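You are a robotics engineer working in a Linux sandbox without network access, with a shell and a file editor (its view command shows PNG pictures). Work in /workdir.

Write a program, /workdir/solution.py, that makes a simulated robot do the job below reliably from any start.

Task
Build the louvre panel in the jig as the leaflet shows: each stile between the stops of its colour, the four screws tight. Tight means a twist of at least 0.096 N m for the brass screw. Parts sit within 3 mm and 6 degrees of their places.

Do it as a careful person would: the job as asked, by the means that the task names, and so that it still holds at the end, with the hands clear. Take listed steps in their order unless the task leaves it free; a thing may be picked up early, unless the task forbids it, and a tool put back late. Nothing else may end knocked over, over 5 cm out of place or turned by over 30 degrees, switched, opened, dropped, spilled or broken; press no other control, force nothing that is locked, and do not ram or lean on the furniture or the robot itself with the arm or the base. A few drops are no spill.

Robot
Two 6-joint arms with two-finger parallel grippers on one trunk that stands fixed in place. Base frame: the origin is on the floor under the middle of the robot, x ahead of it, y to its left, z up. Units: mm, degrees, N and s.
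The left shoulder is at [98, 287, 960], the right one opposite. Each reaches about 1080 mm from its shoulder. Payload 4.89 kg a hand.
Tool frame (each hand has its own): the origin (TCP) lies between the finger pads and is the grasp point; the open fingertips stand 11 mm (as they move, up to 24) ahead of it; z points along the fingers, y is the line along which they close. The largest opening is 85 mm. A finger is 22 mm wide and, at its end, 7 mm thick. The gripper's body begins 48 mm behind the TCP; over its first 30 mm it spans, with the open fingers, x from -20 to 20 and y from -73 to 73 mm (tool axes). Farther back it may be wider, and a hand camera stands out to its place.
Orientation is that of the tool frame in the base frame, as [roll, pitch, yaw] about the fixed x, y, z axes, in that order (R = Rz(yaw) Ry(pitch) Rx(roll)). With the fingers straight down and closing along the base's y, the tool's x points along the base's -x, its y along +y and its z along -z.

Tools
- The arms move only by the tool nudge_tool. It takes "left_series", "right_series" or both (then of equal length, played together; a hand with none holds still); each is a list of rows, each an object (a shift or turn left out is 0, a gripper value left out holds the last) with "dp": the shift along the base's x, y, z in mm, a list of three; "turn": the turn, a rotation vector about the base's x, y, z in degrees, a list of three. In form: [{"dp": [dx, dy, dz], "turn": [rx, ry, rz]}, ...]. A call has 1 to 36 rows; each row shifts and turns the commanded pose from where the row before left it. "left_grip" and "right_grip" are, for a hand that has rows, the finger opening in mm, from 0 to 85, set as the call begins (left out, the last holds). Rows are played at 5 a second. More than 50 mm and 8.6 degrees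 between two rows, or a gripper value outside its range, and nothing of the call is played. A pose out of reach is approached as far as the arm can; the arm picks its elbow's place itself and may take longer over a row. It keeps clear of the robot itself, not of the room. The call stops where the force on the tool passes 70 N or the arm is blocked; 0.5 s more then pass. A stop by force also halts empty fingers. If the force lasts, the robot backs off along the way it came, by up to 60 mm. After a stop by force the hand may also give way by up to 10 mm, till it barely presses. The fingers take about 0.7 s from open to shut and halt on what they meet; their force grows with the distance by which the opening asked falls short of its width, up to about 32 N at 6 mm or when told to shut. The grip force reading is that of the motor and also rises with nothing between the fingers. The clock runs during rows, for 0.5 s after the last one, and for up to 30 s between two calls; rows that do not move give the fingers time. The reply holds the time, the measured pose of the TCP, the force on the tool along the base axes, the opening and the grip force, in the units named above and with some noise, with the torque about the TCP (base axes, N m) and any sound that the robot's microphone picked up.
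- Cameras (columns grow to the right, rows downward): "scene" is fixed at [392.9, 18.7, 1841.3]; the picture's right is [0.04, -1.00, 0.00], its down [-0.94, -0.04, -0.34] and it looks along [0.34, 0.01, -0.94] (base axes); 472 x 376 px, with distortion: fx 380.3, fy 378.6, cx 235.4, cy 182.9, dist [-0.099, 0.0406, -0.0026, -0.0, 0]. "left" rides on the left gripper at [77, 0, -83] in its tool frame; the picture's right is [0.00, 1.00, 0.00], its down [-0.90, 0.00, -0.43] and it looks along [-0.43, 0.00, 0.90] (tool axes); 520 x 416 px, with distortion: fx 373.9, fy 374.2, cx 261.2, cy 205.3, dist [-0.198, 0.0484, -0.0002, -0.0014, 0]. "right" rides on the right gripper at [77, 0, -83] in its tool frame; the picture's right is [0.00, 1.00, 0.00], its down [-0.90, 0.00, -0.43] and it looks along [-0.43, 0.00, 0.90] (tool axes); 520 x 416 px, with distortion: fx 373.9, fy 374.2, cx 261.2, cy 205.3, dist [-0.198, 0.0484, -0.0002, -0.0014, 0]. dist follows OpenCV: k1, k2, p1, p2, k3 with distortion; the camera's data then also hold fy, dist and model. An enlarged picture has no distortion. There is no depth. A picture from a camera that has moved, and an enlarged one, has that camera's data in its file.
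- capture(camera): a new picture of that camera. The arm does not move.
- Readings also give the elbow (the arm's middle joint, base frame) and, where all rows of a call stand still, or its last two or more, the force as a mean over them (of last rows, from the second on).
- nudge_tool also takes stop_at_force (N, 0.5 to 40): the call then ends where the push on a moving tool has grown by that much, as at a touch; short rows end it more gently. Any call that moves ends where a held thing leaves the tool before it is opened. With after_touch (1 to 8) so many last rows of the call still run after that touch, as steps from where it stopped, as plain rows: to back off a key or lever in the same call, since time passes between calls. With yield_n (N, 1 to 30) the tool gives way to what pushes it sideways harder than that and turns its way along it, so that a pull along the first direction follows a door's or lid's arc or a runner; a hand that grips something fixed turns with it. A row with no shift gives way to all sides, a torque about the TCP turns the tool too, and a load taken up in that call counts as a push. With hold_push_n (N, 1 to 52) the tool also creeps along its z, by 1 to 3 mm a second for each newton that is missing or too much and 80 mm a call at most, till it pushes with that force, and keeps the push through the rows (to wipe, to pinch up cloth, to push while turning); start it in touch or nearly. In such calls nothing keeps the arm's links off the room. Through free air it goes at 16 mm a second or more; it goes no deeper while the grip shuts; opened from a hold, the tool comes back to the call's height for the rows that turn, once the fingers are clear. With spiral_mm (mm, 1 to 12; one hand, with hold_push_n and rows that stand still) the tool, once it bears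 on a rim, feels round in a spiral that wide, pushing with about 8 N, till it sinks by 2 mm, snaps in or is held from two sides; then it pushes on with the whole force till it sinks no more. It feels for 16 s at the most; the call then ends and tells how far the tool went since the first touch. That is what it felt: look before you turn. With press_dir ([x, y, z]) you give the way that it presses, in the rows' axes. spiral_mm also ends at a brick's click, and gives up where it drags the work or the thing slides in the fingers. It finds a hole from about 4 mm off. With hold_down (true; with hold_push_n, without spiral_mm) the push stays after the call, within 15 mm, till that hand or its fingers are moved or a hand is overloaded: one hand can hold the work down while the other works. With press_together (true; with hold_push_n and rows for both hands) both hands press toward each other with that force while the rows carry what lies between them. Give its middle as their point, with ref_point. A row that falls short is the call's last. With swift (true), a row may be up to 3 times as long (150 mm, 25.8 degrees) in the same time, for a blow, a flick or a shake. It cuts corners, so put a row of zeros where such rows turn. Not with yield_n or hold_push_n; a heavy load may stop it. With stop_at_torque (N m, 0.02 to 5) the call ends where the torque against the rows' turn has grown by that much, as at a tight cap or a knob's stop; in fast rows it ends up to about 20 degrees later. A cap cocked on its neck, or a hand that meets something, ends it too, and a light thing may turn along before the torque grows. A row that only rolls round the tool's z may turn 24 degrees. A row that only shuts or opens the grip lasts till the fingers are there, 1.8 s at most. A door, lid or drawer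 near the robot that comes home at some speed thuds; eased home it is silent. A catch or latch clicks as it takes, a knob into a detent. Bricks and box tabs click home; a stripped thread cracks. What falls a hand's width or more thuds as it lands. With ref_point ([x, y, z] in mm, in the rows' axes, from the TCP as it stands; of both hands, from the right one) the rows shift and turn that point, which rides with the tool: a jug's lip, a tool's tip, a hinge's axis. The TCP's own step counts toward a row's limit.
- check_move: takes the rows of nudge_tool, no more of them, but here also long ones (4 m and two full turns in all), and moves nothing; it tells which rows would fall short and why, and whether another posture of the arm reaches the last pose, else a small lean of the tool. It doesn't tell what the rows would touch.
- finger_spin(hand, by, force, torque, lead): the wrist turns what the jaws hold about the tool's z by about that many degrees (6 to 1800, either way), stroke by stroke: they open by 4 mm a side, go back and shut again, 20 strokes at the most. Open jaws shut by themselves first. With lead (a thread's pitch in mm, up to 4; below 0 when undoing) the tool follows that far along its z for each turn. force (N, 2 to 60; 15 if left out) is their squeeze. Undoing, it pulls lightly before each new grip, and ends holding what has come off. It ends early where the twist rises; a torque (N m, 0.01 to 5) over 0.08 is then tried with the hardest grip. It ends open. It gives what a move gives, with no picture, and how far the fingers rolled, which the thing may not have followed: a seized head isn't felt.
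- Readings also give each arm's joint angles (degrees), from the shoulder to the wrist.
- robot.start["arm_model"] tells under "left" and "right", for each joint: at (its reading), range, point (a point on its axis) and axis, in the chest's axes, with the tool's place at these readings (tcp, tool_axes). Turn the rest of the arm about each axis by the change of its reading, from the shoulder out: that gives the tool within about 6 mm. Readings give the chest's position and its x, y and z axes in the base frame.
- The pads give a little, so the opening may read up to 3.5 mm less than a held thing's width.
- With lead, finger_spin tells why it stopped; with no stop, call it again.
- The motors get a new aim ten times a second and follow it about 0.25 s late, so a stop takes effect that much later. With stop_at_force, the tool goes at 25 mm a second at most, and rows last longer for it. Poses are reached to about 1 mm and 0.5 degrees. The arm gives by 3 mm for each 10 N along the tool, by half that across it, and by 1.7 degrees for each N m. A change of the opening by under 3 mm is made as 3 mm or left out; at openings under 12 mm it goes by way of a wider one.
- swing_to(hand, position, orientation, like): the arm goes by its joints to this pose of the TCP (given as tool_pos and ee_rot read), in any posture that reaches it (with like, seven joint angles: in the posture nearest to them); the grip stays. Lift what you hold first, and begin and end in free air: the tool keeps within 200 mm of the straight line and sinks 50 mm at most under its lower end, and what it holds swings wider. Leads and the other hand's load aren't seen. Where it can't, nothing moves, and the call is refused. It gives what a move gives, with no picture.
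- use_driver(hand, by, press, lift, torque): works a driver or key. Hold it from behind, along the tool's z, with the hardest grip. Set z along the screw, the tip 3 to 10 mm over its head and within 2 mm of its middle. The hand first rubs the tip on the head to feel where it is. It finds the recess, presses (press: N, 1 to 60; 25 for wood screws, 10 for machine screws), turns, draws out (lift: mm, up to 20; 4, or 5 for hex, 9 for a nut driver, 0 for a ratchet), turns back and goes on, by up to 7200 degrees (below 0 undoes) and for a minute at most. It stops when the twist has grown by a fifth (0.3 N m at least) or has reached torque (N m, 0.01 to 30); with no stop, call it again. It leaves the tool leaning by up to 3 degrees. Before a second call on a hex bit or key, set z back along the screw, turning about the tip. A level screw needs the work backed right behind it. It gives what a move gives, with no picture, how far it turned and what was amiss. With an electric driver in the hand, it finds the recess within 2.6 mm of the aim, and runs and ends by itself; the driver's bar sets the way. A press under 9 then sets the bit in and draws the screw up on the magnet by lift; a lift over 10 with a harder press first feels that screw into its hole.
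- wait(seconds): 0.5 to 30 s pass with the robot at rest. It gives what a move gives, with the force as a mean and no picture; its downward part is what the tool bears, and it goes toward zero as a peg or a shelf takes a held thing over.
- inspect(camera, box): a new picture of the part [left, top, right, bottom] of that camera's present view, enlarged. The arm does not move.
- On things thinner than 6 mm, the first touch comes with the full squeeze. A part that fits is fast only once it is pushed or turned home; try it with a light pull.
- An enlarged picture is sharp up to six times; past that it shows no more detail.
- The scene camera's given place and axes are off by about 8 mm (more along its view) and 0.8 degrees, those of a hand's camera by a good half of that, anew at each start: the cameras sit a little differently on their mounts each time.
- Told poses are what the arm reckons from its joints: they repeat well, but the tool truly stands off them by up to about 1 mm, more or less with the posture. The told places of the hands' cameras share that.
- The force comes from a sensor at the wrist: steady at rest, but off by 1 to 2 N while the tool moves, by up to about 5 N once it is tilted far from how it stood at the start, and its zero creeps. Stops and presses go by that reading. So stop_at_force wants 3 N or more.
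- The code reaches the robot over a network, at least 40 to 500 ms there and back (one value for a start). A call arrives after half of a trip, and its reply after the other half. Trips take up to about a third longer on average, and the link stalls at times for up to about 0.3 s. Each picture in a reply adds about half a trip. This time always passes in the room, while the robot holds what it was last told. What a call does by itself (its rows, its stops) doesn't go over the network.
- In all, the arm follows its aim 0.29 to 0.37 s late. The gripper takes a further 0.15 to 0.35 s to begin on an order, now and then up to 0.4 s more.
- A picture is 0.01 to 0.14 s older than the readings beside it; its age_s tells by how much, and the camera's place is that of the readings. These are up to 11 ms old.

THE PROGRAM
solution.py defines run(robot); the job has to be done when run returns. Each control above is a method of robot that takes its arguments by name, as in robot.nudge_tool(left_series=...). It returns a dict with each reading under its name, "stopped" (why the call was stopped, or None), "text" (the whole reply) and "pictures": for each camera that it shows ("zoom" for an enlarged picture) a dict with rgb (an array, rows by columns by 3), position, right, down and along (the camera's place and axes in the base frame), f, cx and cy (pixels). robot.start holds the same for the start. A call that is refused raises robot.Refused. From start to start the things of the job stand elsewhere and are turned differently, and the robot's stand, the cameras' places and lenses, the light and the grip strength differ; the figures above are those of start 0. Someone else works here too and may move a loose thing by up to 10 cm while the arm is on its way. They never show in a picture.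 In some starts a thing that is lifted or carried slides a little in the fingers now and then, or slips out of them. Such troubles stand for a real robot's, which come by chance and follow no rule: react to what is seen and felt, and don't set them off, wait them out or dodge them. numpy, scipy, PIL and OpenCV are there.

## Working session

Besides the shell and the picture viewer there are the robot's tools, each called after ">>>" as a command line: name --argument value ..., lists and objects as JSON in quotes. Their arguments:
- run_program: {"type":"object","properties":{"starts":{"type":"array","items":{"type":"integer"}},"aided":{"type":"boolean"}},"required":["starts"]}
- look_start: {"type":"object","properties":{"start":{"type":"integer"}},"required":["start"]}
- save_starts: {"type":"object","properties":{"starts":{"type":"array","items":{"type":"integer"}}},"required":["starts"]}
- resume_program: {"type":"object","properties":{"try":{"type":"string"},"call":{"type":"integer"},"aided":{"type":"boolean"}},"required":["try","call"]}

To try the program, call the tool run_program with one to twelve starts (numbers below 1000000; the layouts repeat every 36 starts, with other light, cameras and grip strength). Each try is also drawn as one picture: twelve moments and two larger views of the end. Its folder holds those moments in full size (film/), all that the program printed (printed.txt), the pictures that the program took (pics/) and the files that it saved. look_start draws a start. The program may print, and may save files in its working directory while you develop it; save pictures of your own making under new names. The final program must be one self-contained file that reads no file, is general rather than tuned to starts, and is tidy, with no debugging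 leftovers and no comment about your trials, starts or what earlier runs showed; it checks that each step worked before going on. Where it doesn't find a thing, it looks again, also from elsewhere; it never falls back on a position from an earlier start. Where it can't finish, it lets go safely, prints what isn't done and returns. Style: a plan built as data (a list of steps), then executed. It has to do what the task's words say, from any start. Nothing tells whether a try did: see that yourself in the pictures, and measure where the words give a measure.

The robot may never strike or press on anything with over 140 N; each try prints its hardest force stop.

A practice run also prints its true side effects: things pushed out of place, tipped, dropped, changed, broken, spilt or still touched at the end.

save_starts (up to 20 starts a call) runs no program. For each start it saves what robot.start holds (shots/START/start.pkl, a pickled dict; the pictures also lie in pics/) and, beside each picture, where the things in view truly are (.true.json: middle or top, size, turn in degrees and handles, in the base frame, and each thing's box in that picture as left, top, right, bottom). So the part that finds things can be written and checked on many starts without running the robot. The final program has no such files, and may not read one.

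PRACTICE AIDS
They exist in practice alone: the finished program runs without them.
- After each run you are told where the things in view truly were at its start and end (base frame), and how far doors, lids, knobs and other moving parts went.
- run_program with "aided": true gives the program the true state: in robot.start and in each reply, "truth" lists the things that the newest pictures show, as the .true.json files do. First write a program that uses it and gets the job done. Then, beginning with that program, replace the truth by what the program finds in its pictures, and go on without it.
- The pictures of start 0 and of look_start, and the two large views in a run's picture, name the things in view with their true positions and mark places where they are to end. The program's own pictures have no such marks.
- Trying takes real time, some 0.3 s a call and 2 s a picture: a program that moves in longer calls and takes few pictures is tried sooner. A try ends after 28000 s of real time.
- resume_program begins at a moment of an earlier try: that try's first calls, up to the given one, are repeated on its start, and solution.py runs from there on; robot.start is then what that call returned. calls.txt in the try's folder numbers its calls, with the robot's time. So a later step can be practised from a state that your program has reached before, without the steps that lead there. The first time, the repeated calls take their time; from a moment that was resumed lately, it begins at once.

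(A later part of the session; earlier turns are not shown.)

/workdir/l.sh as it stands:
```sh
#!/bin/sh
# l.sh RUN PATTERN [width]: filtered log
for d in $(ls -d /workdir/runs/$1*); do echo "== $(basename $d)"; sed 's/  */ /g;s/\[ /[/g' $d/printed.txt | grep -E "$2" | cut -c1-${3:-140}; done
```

```bash
cd /workdir && ls && wc -l src/*
```

```text
_x.py
_y.py
_z.py
ba.py
base.py
c1.pkl
c1.py
c2.py
c3.py
c4.py
c5.py
cal.pkl
cal1.py
dev.py
devlib.py
ed.py
f1.py
f2.py
f3.py
f4.py
l.sh
lying.pkl
m0.pkl
m1.py
m2.py
mk.sh
p.sh
pics
q1.py
q2.py
q3.py
q4.py
q5.py
q6.py
q7.py
q8.py
r.sh
rr.py
runs
sheet.py
shots
show.py
sim_b.py
sim_d.py
sim_t.py
solution.py
src
src_048
src_ctx5
src_old
start0
sv.py
sv2.py
t1.py
t2.py
t3.py
t4.py
t5.py
t6.py
t7.py
t8.py
t9.py
th.py
th0.pkl
v1.py
v2.py
v3.py
w.sh
x.sh
y.sh
z.sh
    16 src/00_head.py
    90 src/10_geometry.py
   237 src/20_shapes.py
   231 src/30_vision.py
   250 src/35_finding.py
   107 src/40_arms.py
   280 src/45_hand.py
   182 src/50_shop.py
   352 src/55_woodwork.py
   153 src/60_slats.py
   278 src/70_screws.py
   147 src/80_driver.py
    71 src/90_plan.py
  2394 total
```

```bash
cd /workdir && ./l.sh 053 'TROUBLE|FAILED|Error|BACK' 200
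```

```text
== 053_start146
[475 853] TROUBLE slide in slat 6 the slat is not home None None
[644 1122] TROUBLE stand screw 4 in its hole the screw 4 has slipped out of the left hand None None
[867 1528] BACK [0.9 -1.5 -2.2] [0.12 0.13 0.16] [1.16 -0.31 -220. ] [-0.14 -0.82 53.67 -0.14 0.18 -0.14]
[869 1529] TROUBLE put the driver back the driver does not go into its place None None
[879 1548] BACK [2.1 -2. -0.7] [0.08 0. 0.17] [1.16 -0.31 -220. ] [1.2 -0.04 0.21 0.1 0.17 -0.06]
== 053_start148
[788 1517] BACK [0.7 0.6 -2.1] [-0.09 0.15 -0.03] [1.88 1.08 -220. ] [0.2 0.51 53.96 0.44 -0. 0.08]
[790 1518] TROUBLE put the driver back the driver does not go into its place None None
[800 1539] BACK [1.1 1.9 -0.3] [-0.06 0.07 -0.08] [1.88 1.08 -220. ] [-0.19 0.05 0.16 0.16 0.1 0.08]
== 053_start149
[77 131] TROUBLE lay the red stile the red stile does not show where it was None None
[409 725] TROUBLE slide in slat 4 the slat 4 does not show where it was None None
[577 1047] TROUBLE slide in slat 6 the slat is not home None None
[634 1146] TROUBLE lay the near bead the bead 2 has slipped out of the right hand None None
[1020 1892] BACK [2.2 0.1 -0.7] [-0.05 0.1 0.21] [1.22 -2.15 -220. ] [-0.36 -1.09 -0.09 -0.28 -0.26 0.13]
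== 053_start151
[602 1328] TROUBLE stand screw 1 in its hole the screw 1 has slipped out of the left hand None None
[743 1631] TROUBLE stand screw 4 in its hole the screw 4 has slipped out of the left hand None None
[789 1724] TROUBLE stand screw 4 in its hole no screw is to be seen None None
[832 1804] TROUBLE stand screw 4 in its hole no screw is to be seen None None
[884 1903] TROUBLE stand screw 4 in its hole no screw is to be seen None None
[936 1998] TROUBLE stand screw 4 in its hole no screw is to be seen None None
[991 2098] TROUBLE stand screw 4 in its hole no screw is to be seen None None
[991 2098] FAILED 18 stand screw 4 in its hole
KeyError: 'screw 4'
== 053_start152
[841 1479] BACK [-2. 1.5 -0.9] [0.29 -0.08 -0.18] [1.14 -3.98 -220. ] [-0.68 1.01 4.16 0.32 -0.1 0.1 ]
== 053_start153
[679 1257] TROUBLE stand screw 4 in its hole the screw 4 has slipped out of the left hand None None
[722 1316] TROUBLE stand screw 4 in its hole no screw is to be seen None None
[771 1388] TROUBLE stand screw 4 in its hole no screw is to be seen None None
[817 1456] TROUBLE stand screw 4 in its hole no screw is to be seen None None
[860 1515] TROUBLE stand screw 4 in its hole no screw is to be seen None None
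[909 1584] TROUBLE stand screw 4 in its hole no screw is to be seen None None
[909 1584] FAILED 18 stand screw 4 in its hole
KeyError: 'screw 4'
== 053_start154
[823 1564] BACK [2.3 -2.7 -0.9] [0.33 0.19 0.39] [2. 0.09 -220. ] [0.04 0.54 -0.01 -0.22 0.13 0.1 ]
== 053_start155
[827 1503] BACK [2.1 0.2 -3.5] [0.12 0.15 0.25] [0.56 -3.5 -220. ] [-0.34 0.65 64.13 -0.33 0.02 0.12]
[829 1504] TROUBLE put the driver back the driver does not go into its place None None
[838 1516] BACK [2.9 0. -3.4] [0.1 0.2 0.34] [0.56 -3.5 -220. ] [0.54 -0.11 64.1 -0.05 0.09 0.28]
[840 1517] TROUBLE put the driver back the driver does not go into its place None None
[852 1543] BACK [2.3 -1.2 -3.9] [-0.09 0.19 0.28] [0.56 -3.5 -220. ] [-0.64 -1.83 58.29 -0.32 0.35 -0.07]
[854 1544] TROUBLE put the driver back the driver does not go into its place None None
[864 1569] BACK [2.2 0.2 -3. ] [0.03 0.13 0.27] [0.56 -3.5 -220. ] [0.56 -0.22 64.15 -0.2 0.14 -0.11]
[866 1570] TROUBLE put the driver back the driver does not go into its place None None
[877 1595] BACK [1.7 -1.6 -4.4] [-0.22 0.13 0.24] [0.56 -3.5 -220. ] [-0.2 -1. 53.4 -0.25 0.03 -0.1 ]
[879 1597] TROUBLE put the driver back the driver does not go into its place None None
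[891 1623] BACK [2. -0.4 -3.1] [0.14 0.1 0.24] [0.56 -3.5 -220. ] [0.24 -0.21 64.06 0.08 0.23 0.6 ]
[893 1624] TROUBLE put the driver back the driver does not go into its place None None
[893 1624] FAILED 23 put the driver back
== 053_start156
[291 515] TROUBLE slide in slat 3 the slat 3 does not show where it was None None
[326 574] TROUBLE slide in slat 3 no free way for the right hand None None
[336 589] TROUBLE slide in slat 3 no free way for the right hand None None
[346 604] TROUBLE slide in slat 3 no free way for the right hand None None
[356 619] TROUBLE slide in slat 3 no free way for the right hand None None
[366 634] TROUBLE slide in slat 3 no free way for the right hand None None
[366 634] FAILED 9 slide in slat 3
== 053_start157
[544 989] TROUBLE slide in slat 6 the slat is not home None None
[882 1623] BACK [1.1 0.2 -1.6] [-0.01 0.07 0.07] [0.82 -5.57 -220. ] [0.12 1. 54.18 0.06 0.12 -0.11]
[884 1624] TROUBLE put the driver back the driver does not go into its place None None
[892 1642] BACK [2.5 -0.3 -1.8] [-0.04 0.01 0.14] [0.82 -5.57 -220. ] [0.35 -0.38 11.51 0.22 -0.31 -0.2 ]
[894 1644] TROUBLE put the driver back the driver does not go into its place None None
[906 1664] BACK [0.5 -0.4 -0.6] [-0.14 0.12 0.03] [0.82 -5.57 -220. ] [-0.19 -0.57 63.97 -0.16 -0.08 -0.21]
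[908 1665] TROUBLE put the driver back the driver does not go into its place None None
[920 1692] BACK [0.9 -0.5 -0.2] [-0.26 0.2 0.09] [0.82 -5.57 -220. ] [-0.33 -0.08 0.06 0.05 0.08 -0.26]
== 053_start158
[782 1416] BACK [1.9 0.4 0.8] [-0.1 0.14 0.15] [-2.91 -0.87 -220. ] [0.5 0.33 -0.45 0.09 0.09 0.02]
== 053_start159
[83 157] TROUBLE lay the red stile the red stile has slipped out of the right hand None None
[117 224] TROUBLE lay the red stile the red stile has slipped out of the right hand None None
[955 1876] BACK [-1.6 -4.4 -1.6] [0.38 -0.15 0.41] [1.37 -0.47 -220. ] [-0.38 -0.14 0.03 -0.11 0.32 0. ]
```

```bash
cd /workdir && cat src/45_hand.py src/50_shop.py
```

```text
# ---------------------------------------------------------------- a hand and its camera

NO_WAY = 100.0  # the price of a pose that the hand cannot take


class Trouble(Exception):
    """Something did not go as planned; the step looks again and tries anew."""


class NoWay(Trouble):
    """A hand finds no free way to a pose, and so has not moved."""


class Hand:
    def __init__(self, robot, side, world):
        self.robot, self.side, self.world = robot, side, world
        self.other = None
        self.mount = np.eye(4)  # how far the camera is off its told place
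        self.tint = np.ones(3)  # the gains that take out its colour cast
        self.jig = None  # the jig's pose as this hand sees it
        self.held = None  # the name of what the hand holds
        self.load = None  # its shape, and its pose in the tool frame
        self.random = np.random.default_rng(0)
        self.read(robot.start)
        self.aim = self.pose  # the commanded pose

    def read(self, reply):
        self.pose = shift(*reply[f"{self.side}_tool_pos"])
        self.pose[:3, :3] = Rotation.from_euler("xyz", reply[f"{self.side}_ee_rot"], degrees=True).as_matrix()
        self.gap = float(reply[f"{self.side}_finger_gap"])
        self.force = np.array(reply.get(f"{self.side}_mean force", reply[f"{self.side}_ft_force"]), float)
        self.torque = np.array(reply[f"{self.side}_torque"], float)
        self.reply = reply

    # ---- moving

    def play(self, poses, grip=None, **options):
        """Runs through these poses, one a row. Tells whether a force stopped it."""
        for first in range(0, len(poses), 36):
            rows = []
            for T in poses[first:first + 36]:
                dp, dr = difference(self.aim, T)
                rows.append({"dp": dp.tolist(), "turn": dr.tolist()})
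                self.aim = T
            if grip is not None:
                options[f"{self.side}_grip"] = float(grip)
            self.read(self.robot.nudge_tool(**{f"{self.side}_series": rows}, **options))
            stopped = self.reply["stopped"]
            if stopped or "hold_push_n" in options or distance(self.aim, self.pose)[0] > 12:
                self.aim = self.pose
            [note("LEANT", key, self.pose) for key in self.reply if "leant" in key]  # dev
            if "left the tool" in str(stopped):
                self.rest(1.0)
            self.mind_load()
            if stopped:
                return True
        return False

    def line(self, goal, step=30.0, **options):
        return self.play(between(self.aim, goal, step, 6.0), **options)

    def feel(self, goal, force, step=4.0, **options):
        """Goes slowly toward the goal. Tells whether it met something."""
        return self.line(goal, step, stop_at_force=force, **options)

    def rest(self, seconds=0.5):
        self.read(self.robot.wait(seconds=seconds))
        self.mind_load()

    def mind_load(self):
        """Raises Trouble if the fingers have shut on nothing where they held something."""
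        if self.held and self.gap < 2.5:
            name, self.world.lost[self.held] = self.held, self.pose @ self.load[1]
            self.held = self.load = None
            raise Trouble(f"the {name} has slipped out of the {self.side} hand")

    def grip(self, opening):
        self.play([self.aim] * 3, opening)

    def release(self, opening):
        self.grip(opening)
        self.held = self.load = None

    def settle(self, goal):
        """The arm takes aims in steps of 1 mm and 0.5 degrees. Goes to the step nearest to the goal."""
        for _ in range(3):
            dp, dr = difference(self.pose, goal)
            dp, dr = np.round(dp) * (np.abs(dp) > 0.62), np.round(2 * dr) / 2 * (np.abs(dr) > 0.32)
            if not dp.any() and not dr.any():
                break
            if self.line(moved(self.aim, dp, dr), 5):
                raise Trouble(f"the {self.side} hand met something")

    def slide(self, dp, force, step=4.0):
        """Goes slowly by whole millimetres. Tells whether it met something."""
        return self.feel(moved(self.aim, np.round(dp)), force, step)

    # ---- planning

    def balls(self, joints, gap, load):
        poses, arm = arm_at(self.side, joints)
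        hand = hand_balls(gap)
        if load is not None:
            hand = np.vstack([hand, np.c_[apply(load[1], load[0].skin), np.zeros(len(load[0].skin))]])
        return (spread_out(poses, hand[:, :3]), hand[:, 3]), (arm, ARM_RADII)

    def room_at(self, joints, gap=None, load=None, skip=()):
        """The least gap to anything at each set of joint angles; far below zero if out of reach."""
        room, gap = np.full(len(joints), -99.0), self.gap if gap is None else gap
        rows = np.all((joints > JOINT_LOW) & (joints < joint_high(gap)), 1)
        if not rows.any():
            return room
        things = self.world.things(skip)
        if self.other.load and not {"other hand", "other load"} & set(skip):
            things.append((self.other.load[0], self.other.pose @ self.other.load[1]))
        groups = self.balls(joints[rows], gap, load)
        room[rows] = np.min([gaps_to(points, radii, things) for points, radii in groups], 0)
        if "other hand" not in skip:
            theirs = self.other.balls(joints_for(self.other.side, self.other.pose), self.other.gap, None)
            for (points, radii), (spots, sizes) in itertools.product(groups, theirs):
                big, large = radii > 10, sizes > 10
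                apart = np.linalg.norm(points[:, big, None] - spots[:, None, large], axis=3)
                room[rows] = np.minimum(room[rows], (apart - radii[big, None] - sizes[large]).min((1, 2)) - 5)
        return room

    def room(self, poses, gap=None, load=None, skip=()):
        return self.room_at(joints_for(self.side, poses), gap, load, skip)

    def price(self, poses, gap, skip=(), rise=60.0):
        """What speaks against each pose: little room at it or above it, or an arm at full stretch."""
        skip = (*skip, "other hand")
        room = np.minimum(self.room(poses, gap, skip=skip), self.room(shift(z=rise) @ poses, gap, skip=skip))
        stretch = np.maximum(25 - joints_for(self.side, poses)[:, 2], 0) / 4
        return stretch + 4 * np.clip(2 - room, 0, 3) + 0.3 * np.clip(8 - room, 0, 6) + NO_WAY * (room < -0.5)

    def route(self, goal, gap):
        """Joint angles along a free way to the goal. If need be, trees of waypoints grow from both ends until they meet."""
        start, end = joints_for(self.side, [self.aim, goal])
        start = np.clip(start, JOINT_LOW + 0.1, joint_high(gap) - 0.1)
        ends, margin = self.room_at(np.array([start, end]), gap, self.load), 14.0

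        def straight(a, b):
            return np.linspace(a, b, int(sweep_of(b - a)) + 2)

        def advance(a, b):
            """The last spot that keeps the margin on the straight way from a to b; b itself if all of them do."""
            way = straight(a, b)
            need = np.min([room - 1 + 1.5 * sweep_of(way - spot) for spot, room in zip((start, end), ends)], 0)
            blocked = self.room_at(way, gap, self.load) < np.minimum(need, margin)
            return way[max(blocked.argmax() - 2, 0)] if blocked.any() else b

        def shortened(stops):
            skip = next((k for k in range(len(stops) - 1, 1, -1) if advance(stops[0], stops[k]) is stops[k]), 1)
            way = straight(stops[0], stops[skip])
            return way if skip == len(stops) - 1 else np.vstack([way, shortened(stops[skip:])])

        if advance(start, end) is end:
            return straight(start, end)
        trees = [[start]], [[end]]
        for attempt in range(300 if ends[1] > -3 else 0):
            wild, margin = min(1.0, attempt / 60), 14.0 if attempt < 120 else 8.0
            share = self.random.choice([0.0, 0.5, 1.0, self.random.random()])
            base = arm_at(self.side, start + share * (end - start))[0][0]
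            lift = [-self.random.uniform(0, 30 + 220 * wild), self.random.normal(0, 90 * wild),
                    self.random.uniform(20, 70 + 130 * wild)]
            via = joints_for(self.side, moved(base, lift, self.random.normal(0, 12 * wild, 3)))[0]
            for tree in trees:
                branch = min(tree, key=lambda stops: sweep_of(via - stops[-1]) + 4 * len(stops))
                tree.append([*branch, advance(branch[-1], via)])
            ahead, behind = trees[0][-1], trees[1][-1][::-1]
            if advance(ahead[-1], behind[0]) is behind[0]:
                return shortened(ahead + behind)
        raise NoWay(f"no free way for the {self.side} hand")

    def travel(self, goal, grip=None):
        """Goes to the goal by a free way, easing in and out."""
        if distance(self.aim, self.pose)[0] > 2.5:
            self.aim = self.pose
        if grip is not None and grip < self.gap - 3:
            self.grip(grip)
        gap = self.gap if grip is None else grip
        if max(distance(self.aim, goal)) < 0.1 and abs(gap - self.gap) < 3:
            return
        start, joints = self.aim, self.route(goal, gap)
        poses = arm_at(self.side, joints)[0]
        step, angle = (32.0, 6.0) if self.load else (42.0, 7.5)
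        moves = np.array([distance(a, b) for a, b in zip(poses, poses[1:])]) / [step, angle]
        narrow = self.room_at(joints[1:], gap, self.load) < 13
        run = np.r_[0, np.cumsum(moves.max(1) * (1 + narrow) + 1e-6)]
        speeds = np.r_[0.35, 0.7, np.ones(max(0, int(np.ceil(run[-1] - 2.1)))), 0.7, 0.35]
        marks = np.cumsum(speeds) * run[-1] / speeds.sum()
        rows = arm_at(self.side, np.stack([np.interp(marks, run, q) for q in joints.T], 1))[0]
        rows = between(self.aim, rows[0], 45, 8) + list(rows[1:-1]) + [goal]
        if self.play(rows, grip) or distance(self.pose, goal)[0] > 5:
            reached = np.argmin([sum(distance(self.pose, T)) for T in rows])
            self.aim, back = self.pose, [start, *rows][reached::-1][:4]
            self.play(between(self.aim, back[0], 30, 6) + back[1:])
            raise Trouble(f"the {self.side} hand was held up on its way")

    def travel_to_any(self, goals, grip=None):
        """Goes to the first of these poses that a free way leads to."""
        for goal in goals:
            with contextlib.suppress(NoWay):
                return self.travel(goal, grip)
        raise NoWay(f"the {self.side} hand finds no place to go to")

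    # ---- looking

    def view(self, picture):
        view = View(picture, self.gap, self.mount, self.tint)
        if self.load:
            view.blinds.append((self.load[0], view.tool @ self.load[1]))
        return view

    def look(self):
        self.rest()
        return self.view(self.robot.capture(camera=self.side)["pictures"][self.side])

    def lookouts(self, target, far, yaw, tilt, turns):
        """Free tool poses that put the target in the picture's clear part, those nearest the wish first."""
        options, clear = [], unit([0.42 if self.load else 0.0, -0.08, 1])
        for dy, dt, scale in itertools.product(turns, (0, 8, 16, 26, 36, 46, -12, -24, -36), (1.0, 0.85, 1.2, 1.5)):
            camera = turn(z=yaw + dy) @ turn(y=25.48 - tilt - dt) @ FINGERS_DOWN @ LENS
            camera[:3, 3] = target - camera[:3, :3] @ clear * far * scale
            cost = abs((dy + 90) % 180 - 90) / 3 + abs(yaw + dy) / 30 + abs(dt) + 60 * abs(scale - 1)
            options.append((cost + 40 * (dt < 0) + 25 * (dt > 40 or scale > 1.3), camera @ inverse(LENS)))
        poses = np.array([T for _, T in sorted(options, key=lambda option: option[0])])
        return poses[self.room(poses, 85.0, self.load) > 14]

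    def look_at(self, target, far, yaw=0.0, tilt=20.0, turns=(0, -20, 20, -40, 40), grip=85.0, patch=()):
        """A view of the target, in which nothing known hides the points of the patch round it."""
        points, things = np.reshape(patch, (-1, 3)) + target, self.world.things()
        poses = (T for T in self.lookouts(np.asarray(target, float), far, yaw, tilt, turns)
                 if not hidden((T @ LENS)[:3, 3], points, things, 0.0).any())
        self.travel_to_any(itertools.islice(poses, 0, 25, 5), None if self.load else grip)
        return self.look()


class World:
    """Where the things are, as far as is known."""

    def __init__(self):
        self.shapes, self.poses = {}, {}
        self.lost = {}  # where things were last seen that have fallen or are not found
        self.snags = []  # the tool poses at which a thing could not be taken
        self.put("bench", Shape([], [[(560, 1500), (-900, 900), (BENCH - 50, BENCH)]]), np.eye(4))

    def put(self, name, shape, T):
        self.shapes[name], self.poses[name] = shape, T

    def drop(self, name):
        self.poses.pop(name, None)

    def refit(self, name, views, slack):
        """Brings a thing's pose up to date. Tells whether it is still about where it was."""
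        shape = self.shapes[name]
        fit = Fit(shape, self.poses[name], views, slack, self.things(skip=(name,)))
        note("refit", name, fit.share, fit.support, fit.pose, np.r_[difference(self.poses[name], fit.pose)])  # dev
        if fit.share < 0.55 or (fit.share < 0.8 and fit.support < 0.35):
            return False
        self.poses[name] = fit.pose
        for floor in (BENCH, PLATE):
            z = floor - shape.low[:, 2].min()
            if abs(fit.pose[2, 3] - z) < 2.5 and tilt_of(fit.pose) < 1.0 and shape.size[2] > 12:
                self.poses[name] = flat(*fit.pose[:2, 3], z, yaw_of(fit.pose))
        return True

    def qualms(self, poses):
        """What speaks against each tool pose for being like one that has failed."""
        offs = [inverse(snag) @ poses for snag in self.snags]
        return sum(8 * (np.linalg.norm(off[:, :3, 3], axis=1) < 15) * (1 + (np.trace(off, 0, 1, 2) > 3.95)) for off in offs)

    def things(self, skip=()):
        return [(self.shapes[name], T) for name, T in self.poses.items() if name not in skip]

    def on_bench(self):
        """The things whose true shapes are known."""
        return self.things(skip=("bench", "leaflet", "wall", "tools"))


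# ---------------------------------------------------------------- getting to know the bench

WOODWORK = ["red stile", "blue stile", "rail 1", "rail 2", "bead 1", "bead 2"]
SLATS = [f"slat {k}" for k in range(1, 7)]
RIGHT_SIDE = [(20, -20), (20, -290), (20, -540)]  # the spots that show the jig and the bench to its right
GLANCES = [(0, 0), (70, 90), (-70, -90), (-70, 110), (90, -70)]  # where a search looks instead, try by try


class Shop:
    """The two hands and what they know of the bench."""

    def __init__(self, robot):
        self.robot, self.world = robot, World()
        self.left, self.right = Hand(robot, "left", self.world), Hand(robot, "right", self.world)
        self.left.other, self.right.other = self.right, self.left
        self.seated = set()  # the names of the parts that are in their places
        self.misses = {}  # how far a part was off its place the last time
        self.jig_cleared = False  # whether the jig's plate may serve to lay a part on for a while
        self.block_in_use = True  # whether screws are left in the screw block
        self.driver_yaw = 0.0  # how the driver was turned in its block
        self.bit = np.array([0.0, 0.0, -BIT])  # its tip as last sighted, in its own frame
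        self.tries = 0  # how often the present step has failed

    def spot(self, x, y, z=0.0):
        """A point given in the jig's frame."""
        return apply(self.right.jig, (x, y, z))

    def park(self, hand):
        hand.travel(shift(520, 400 * SIDE[hand.side], 1080) @ FINGERS_DOWN, None if hand.load else 85.0)

    def set_up(self):
        """Finds the jig and calibrates both hand cameras on it."""
        world = self.world
        world.put("unknown", block((700, 1500), (-900, 900), (BENCH, BENCH + 260)), np.eye(4))
        self.park(self.left)
        for centre in ((800, 0), (800, -200), (800, 150), (700, 0)):
            share, jig, _ = find_jig(self.right.look_at((*centre, PLATE), 420), centre)
            if share > 0.6:
                break
        else:
            raise Trouble("the jig is not to be seen")
        self.right.jig = jig
        world.put("unknown", block((-250, 600), (-900, 900), (0, 55)), jig)
        world.put("jig", JIG, jig)
        world.put("wall", block((-900, 700), (670, 900), (-800, 1000)), jig)
        world.put("leaflet", block((150, 500), (-330, 330), (0, 260)), jig)
        world.put("tools", block((-150, 200), (430, 620), (0, 220)), jig)
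        for hand in (self.right, self.left):
            self.calibrate(hand)
            self.park(hand)
        world.put("jig", JIG, self.right.jig)
        world.drop("unknown")
        views = [self.left.look_at(self.spot(120, 250), 400), self.right.look_at(self.spot(120, -130), 400)]
        (score, foot), = Plan(views, 0, self.spot(250, 0), (200, 450)).scan(LEAFLET_FOOT, range(-40, 41, 2), 1)
        note("leaflet", score, foot)  # dev
        if score > 0.6:
            world.put("leaflet", block((-3, 150), (-216, 216), (0, 335)), foot @ turn(y=35))

    def calibrate(self, hand):
        jig, pictures, hand.tint = self.right.jig, [], np.ones(3)
        for x, y, yaw, far, gap in ((0, 0, 0, 350, 85), (-20, 110, -60, 260, 35), (-20, -110, -60, 260, 55),
                                    (-20, -110, 60, 260, 20), (-20, 110, 60, 260, 45)):
            pictures.append(hand.look_at(apply(jig, (x, y, 10)), far, yaw, grip=gap))
        _, jig, along = fit_jig(pictures[0], jig)
        for view in pictures:
            view.pose = view.told @ shift(z=along)
        hand.mount, hand.jig, quality = calibrate(pictures, jig)
        note("calibrated", hand.side, hand.mount, hand.jig, quality)  # dev
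        if quality < 0.75:
            raise Trouble(f"the {hand.side} camera does not agree with the jig")
        hand.tint = tint_from(pictures[0], hand.jig)

    def overview(self, hand, spots, far=420):
        """Views of these spots of the bench; each new try looks from a little elsewhere."""
        self.park(hand.other)
        dx, dy = GLANCES[self.tries % len(GLANCES)]
        views = [hand.look_at(self.spot(x + dx, min(y + dy, 480)), far) for x, y in spots]
        [keep("survey", view) for view in views]  # dev
        return views

    def search(self, names, views, centre, half):
        """Finds anew those of the named things that are neither in their places nor in a hand."""
        world = self.world
        loose = [name for name in names if name not in {*self.seated, self.left.held, self.right.held}]
        last = {name: world.poses.pop(name, world.lost.get(name)) for name in loose if name in {*world.poses, *world.lost}}
        for kind, group in itertools.groupby(loose, kind_of):
            group, others = list(group), world.on_bench()
            found = kind.search(views, self.spot(*centre), half, others, len(group), [last[n] for n in group if n in last])
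            moves = [[min(distance(last[name], T)[0], 150) if name in last else 150 + rank for T in found]
                     for rank, name in enumerate(group)]
            for row, column in zip(*linear_sum_assignment(moves)):
                world.put(group[row], kind.shape, found[column])
                note("found", group[row], found[column])  # dev
        world.lost.update({name: T for name, T in last.items() if name not in world.poses})

    def survey_woodwork(self):
        views = self.overview(self.right, RIGHT_SIDE)
        self.search(WOODWORK, views, (40, -260), (300, 500))
        return views

    def survey_supplies(self):
        """Finds what stands to the left of the jig: the drivers in their block, the slats, the screw block."""
        world = self.world
        views = self.overview(self.left, [(0, 290), (90, 460)])
        if self.left.held != "driver":
            views.append(self.left.look_at(self.spot(60, 500, 200), 300, tilt=25))
            self.search(["driver"], views, (50, 480), (240, 200))
        if "driver" in world.poses:
            top = world.poses["driver"]
            guesses = [flat(*top[:2, 3], BENCH, yaw_of(top) + yaw) @ shift(-HOLDER) for yaw in (0, 180)]
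            fit = max((Fit(TOOL_BLOCK, T, views, (5, 5, 0, 0, 0, 12), [(DRIVER, top)]) for T in guesses), key=lambda fit: fit.share)
            note("tool block", fit.share, fit.pose)  # dev
            if fit.share > 0.55:
                world.drop("tools")
                world.put("tool block", TOOL_BLOCK, fit.pose)
                world.put("hand driver", block((-17, 17), (-17, 17), (70, 197)), fit.pose @ shift(-HOLDER))
        self.search([*SLATS, "comb", "screw block"], views, (50, 390), (330, 240))
        if "comb" not in world.poses and all(name in world.poses and name not in self.seated for name in SLATS):
            middle = np.mean([world.poses[name][:2, 3] for name in SLATS], 0)
            world.put("comb", COMB, flat(*middle, BENCH, yaw_of(world.poses[SLATS[0]]) + 90))
        return views

    def hunt(self, hand, name, overview):
        """Finds a part that may have fallen and lie anyhow: where it was last, else where its colour shows."""
        world, shape = self.world, kind_of(name).shape
        hue, family = ("white", SLATS) if name in SLATS else ("brown", WOODWORK)
        last = [T for T in (world.poses.pop(name, None), world.lost.get(name)) if T is not None]
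        alike = [(world.shapes[other], world.poses[other]) for other in family if other in world.poses]
        plan = Plan(overview, 20, self.spot(20, 200 * SIDE[hand.side]), (240, 460), 4.0, alike)
        patches = plan.scan(outline(hue, 130, 12, 16), range(0, 180, 10), 2, 100.0)
        searched = []
        for T in [*last, *(T for score, T in patches if score > 0.2)]:
            centre = np.r_[T[:2, 3], BENCH + 30]
            if all(np.linalg.norm(centre - spot) > 70 for spot in searched):
                searched.append(centre)
                views = [hand.look_at(centre, 340, heading(hand.side, centre) + yaw, 24) for yaw in (-50, 0, 50)]
                pose = find_fallen(shape, hue, views, centre, world.on_bench(), alike)
                [keep("hunt " + name, view, T=pose, centre=centre, world=dict(world.poses)) for view in views]  # dev
                note("HUNT", name, centre, pose)  # dev
                if pose is not None:
                    world.lost[name] = pose
                    return world.put(name, shape, pose)
        raise Trouble(f"the {name} is not to be seen")

    def locate(self, hand, name, survey):
        """The pose of a loose part, from a close look at it."""
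        world, kind = self.world, kind_of(name)
        if self.tries or name not in world.poses:
            overview = survey()
            if name not in world.poses or name in world.lost or self.tries > 2:
                self.hunt(hand, name, overview)
        T = world.poses[name]
        yaw = (yaw_of(T) + 90 * (1 + (name in WOODWORK))) % 180 - 90
        view = hand.look_at(T[:3, 3], 260, yaw, 15, (0, 180, -180, -30, 30, -60, 60, -90, 90))
        keep("pre " + name, view, T=T)  # dev
        if not world.refit(name, [view], kind.slack):
            raise Trouble(f"the {name} is not where it was")
        T = world.poses[name]
        if kind.shape in (BEAD, SLAT) and T[2, 2] < 0:
            T = T @ turn(x=180)
        world.poses[name] = bead_way_round(T, view) if kind.shape is BEAD else T
        return world.poses[name]

    def free_spots(self, length, width):
        """Poses where a bar of this size has room, the handiest first: on the jig's plate, else on the bench."""
        jig = self.right.jig
        patch = np.array([*itertools.product(np.linspace(-0.5, 0.5, 24) * (length + 16), np.linspace(-0.5, 0.5, 6) * (width + 26), [0])])

        def roomy(spots):
            room = gaps_to(spread_out(shift(z=9) @ spots, patch), np.zeros(len(patch)), self.world.on_bench())
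            order = np.argsort(np.abs(spots[:, 0, 3] - jig[0, 3] + 10) / 40 - np.minimum(room, 9))
            return spots[order][room[order] > 1]

        spots = roomy(np.array([jig @ flat(x, y, 0, 90) for x in (0, -20, 20, 40) for y in (0, -20)]))
        if self.jig_cleared and len(spots):
            return spots
        plan = Plan(self.overview(self.right, RIGHT_SIDE), 0, self.spot(20, -300), (320, 480), 3.0)
        spots = np.array([jig @ flat(x, y, BENCH - PLATE, yaw)
                          for x in range(-140, 201, 17) for y in range(-600, -190, 17) for yaw in range(0, 180, 15)])
        return roomy(spots[plan.at("green", spread_out(spots, patch)).mean(1) > 0.93])
```

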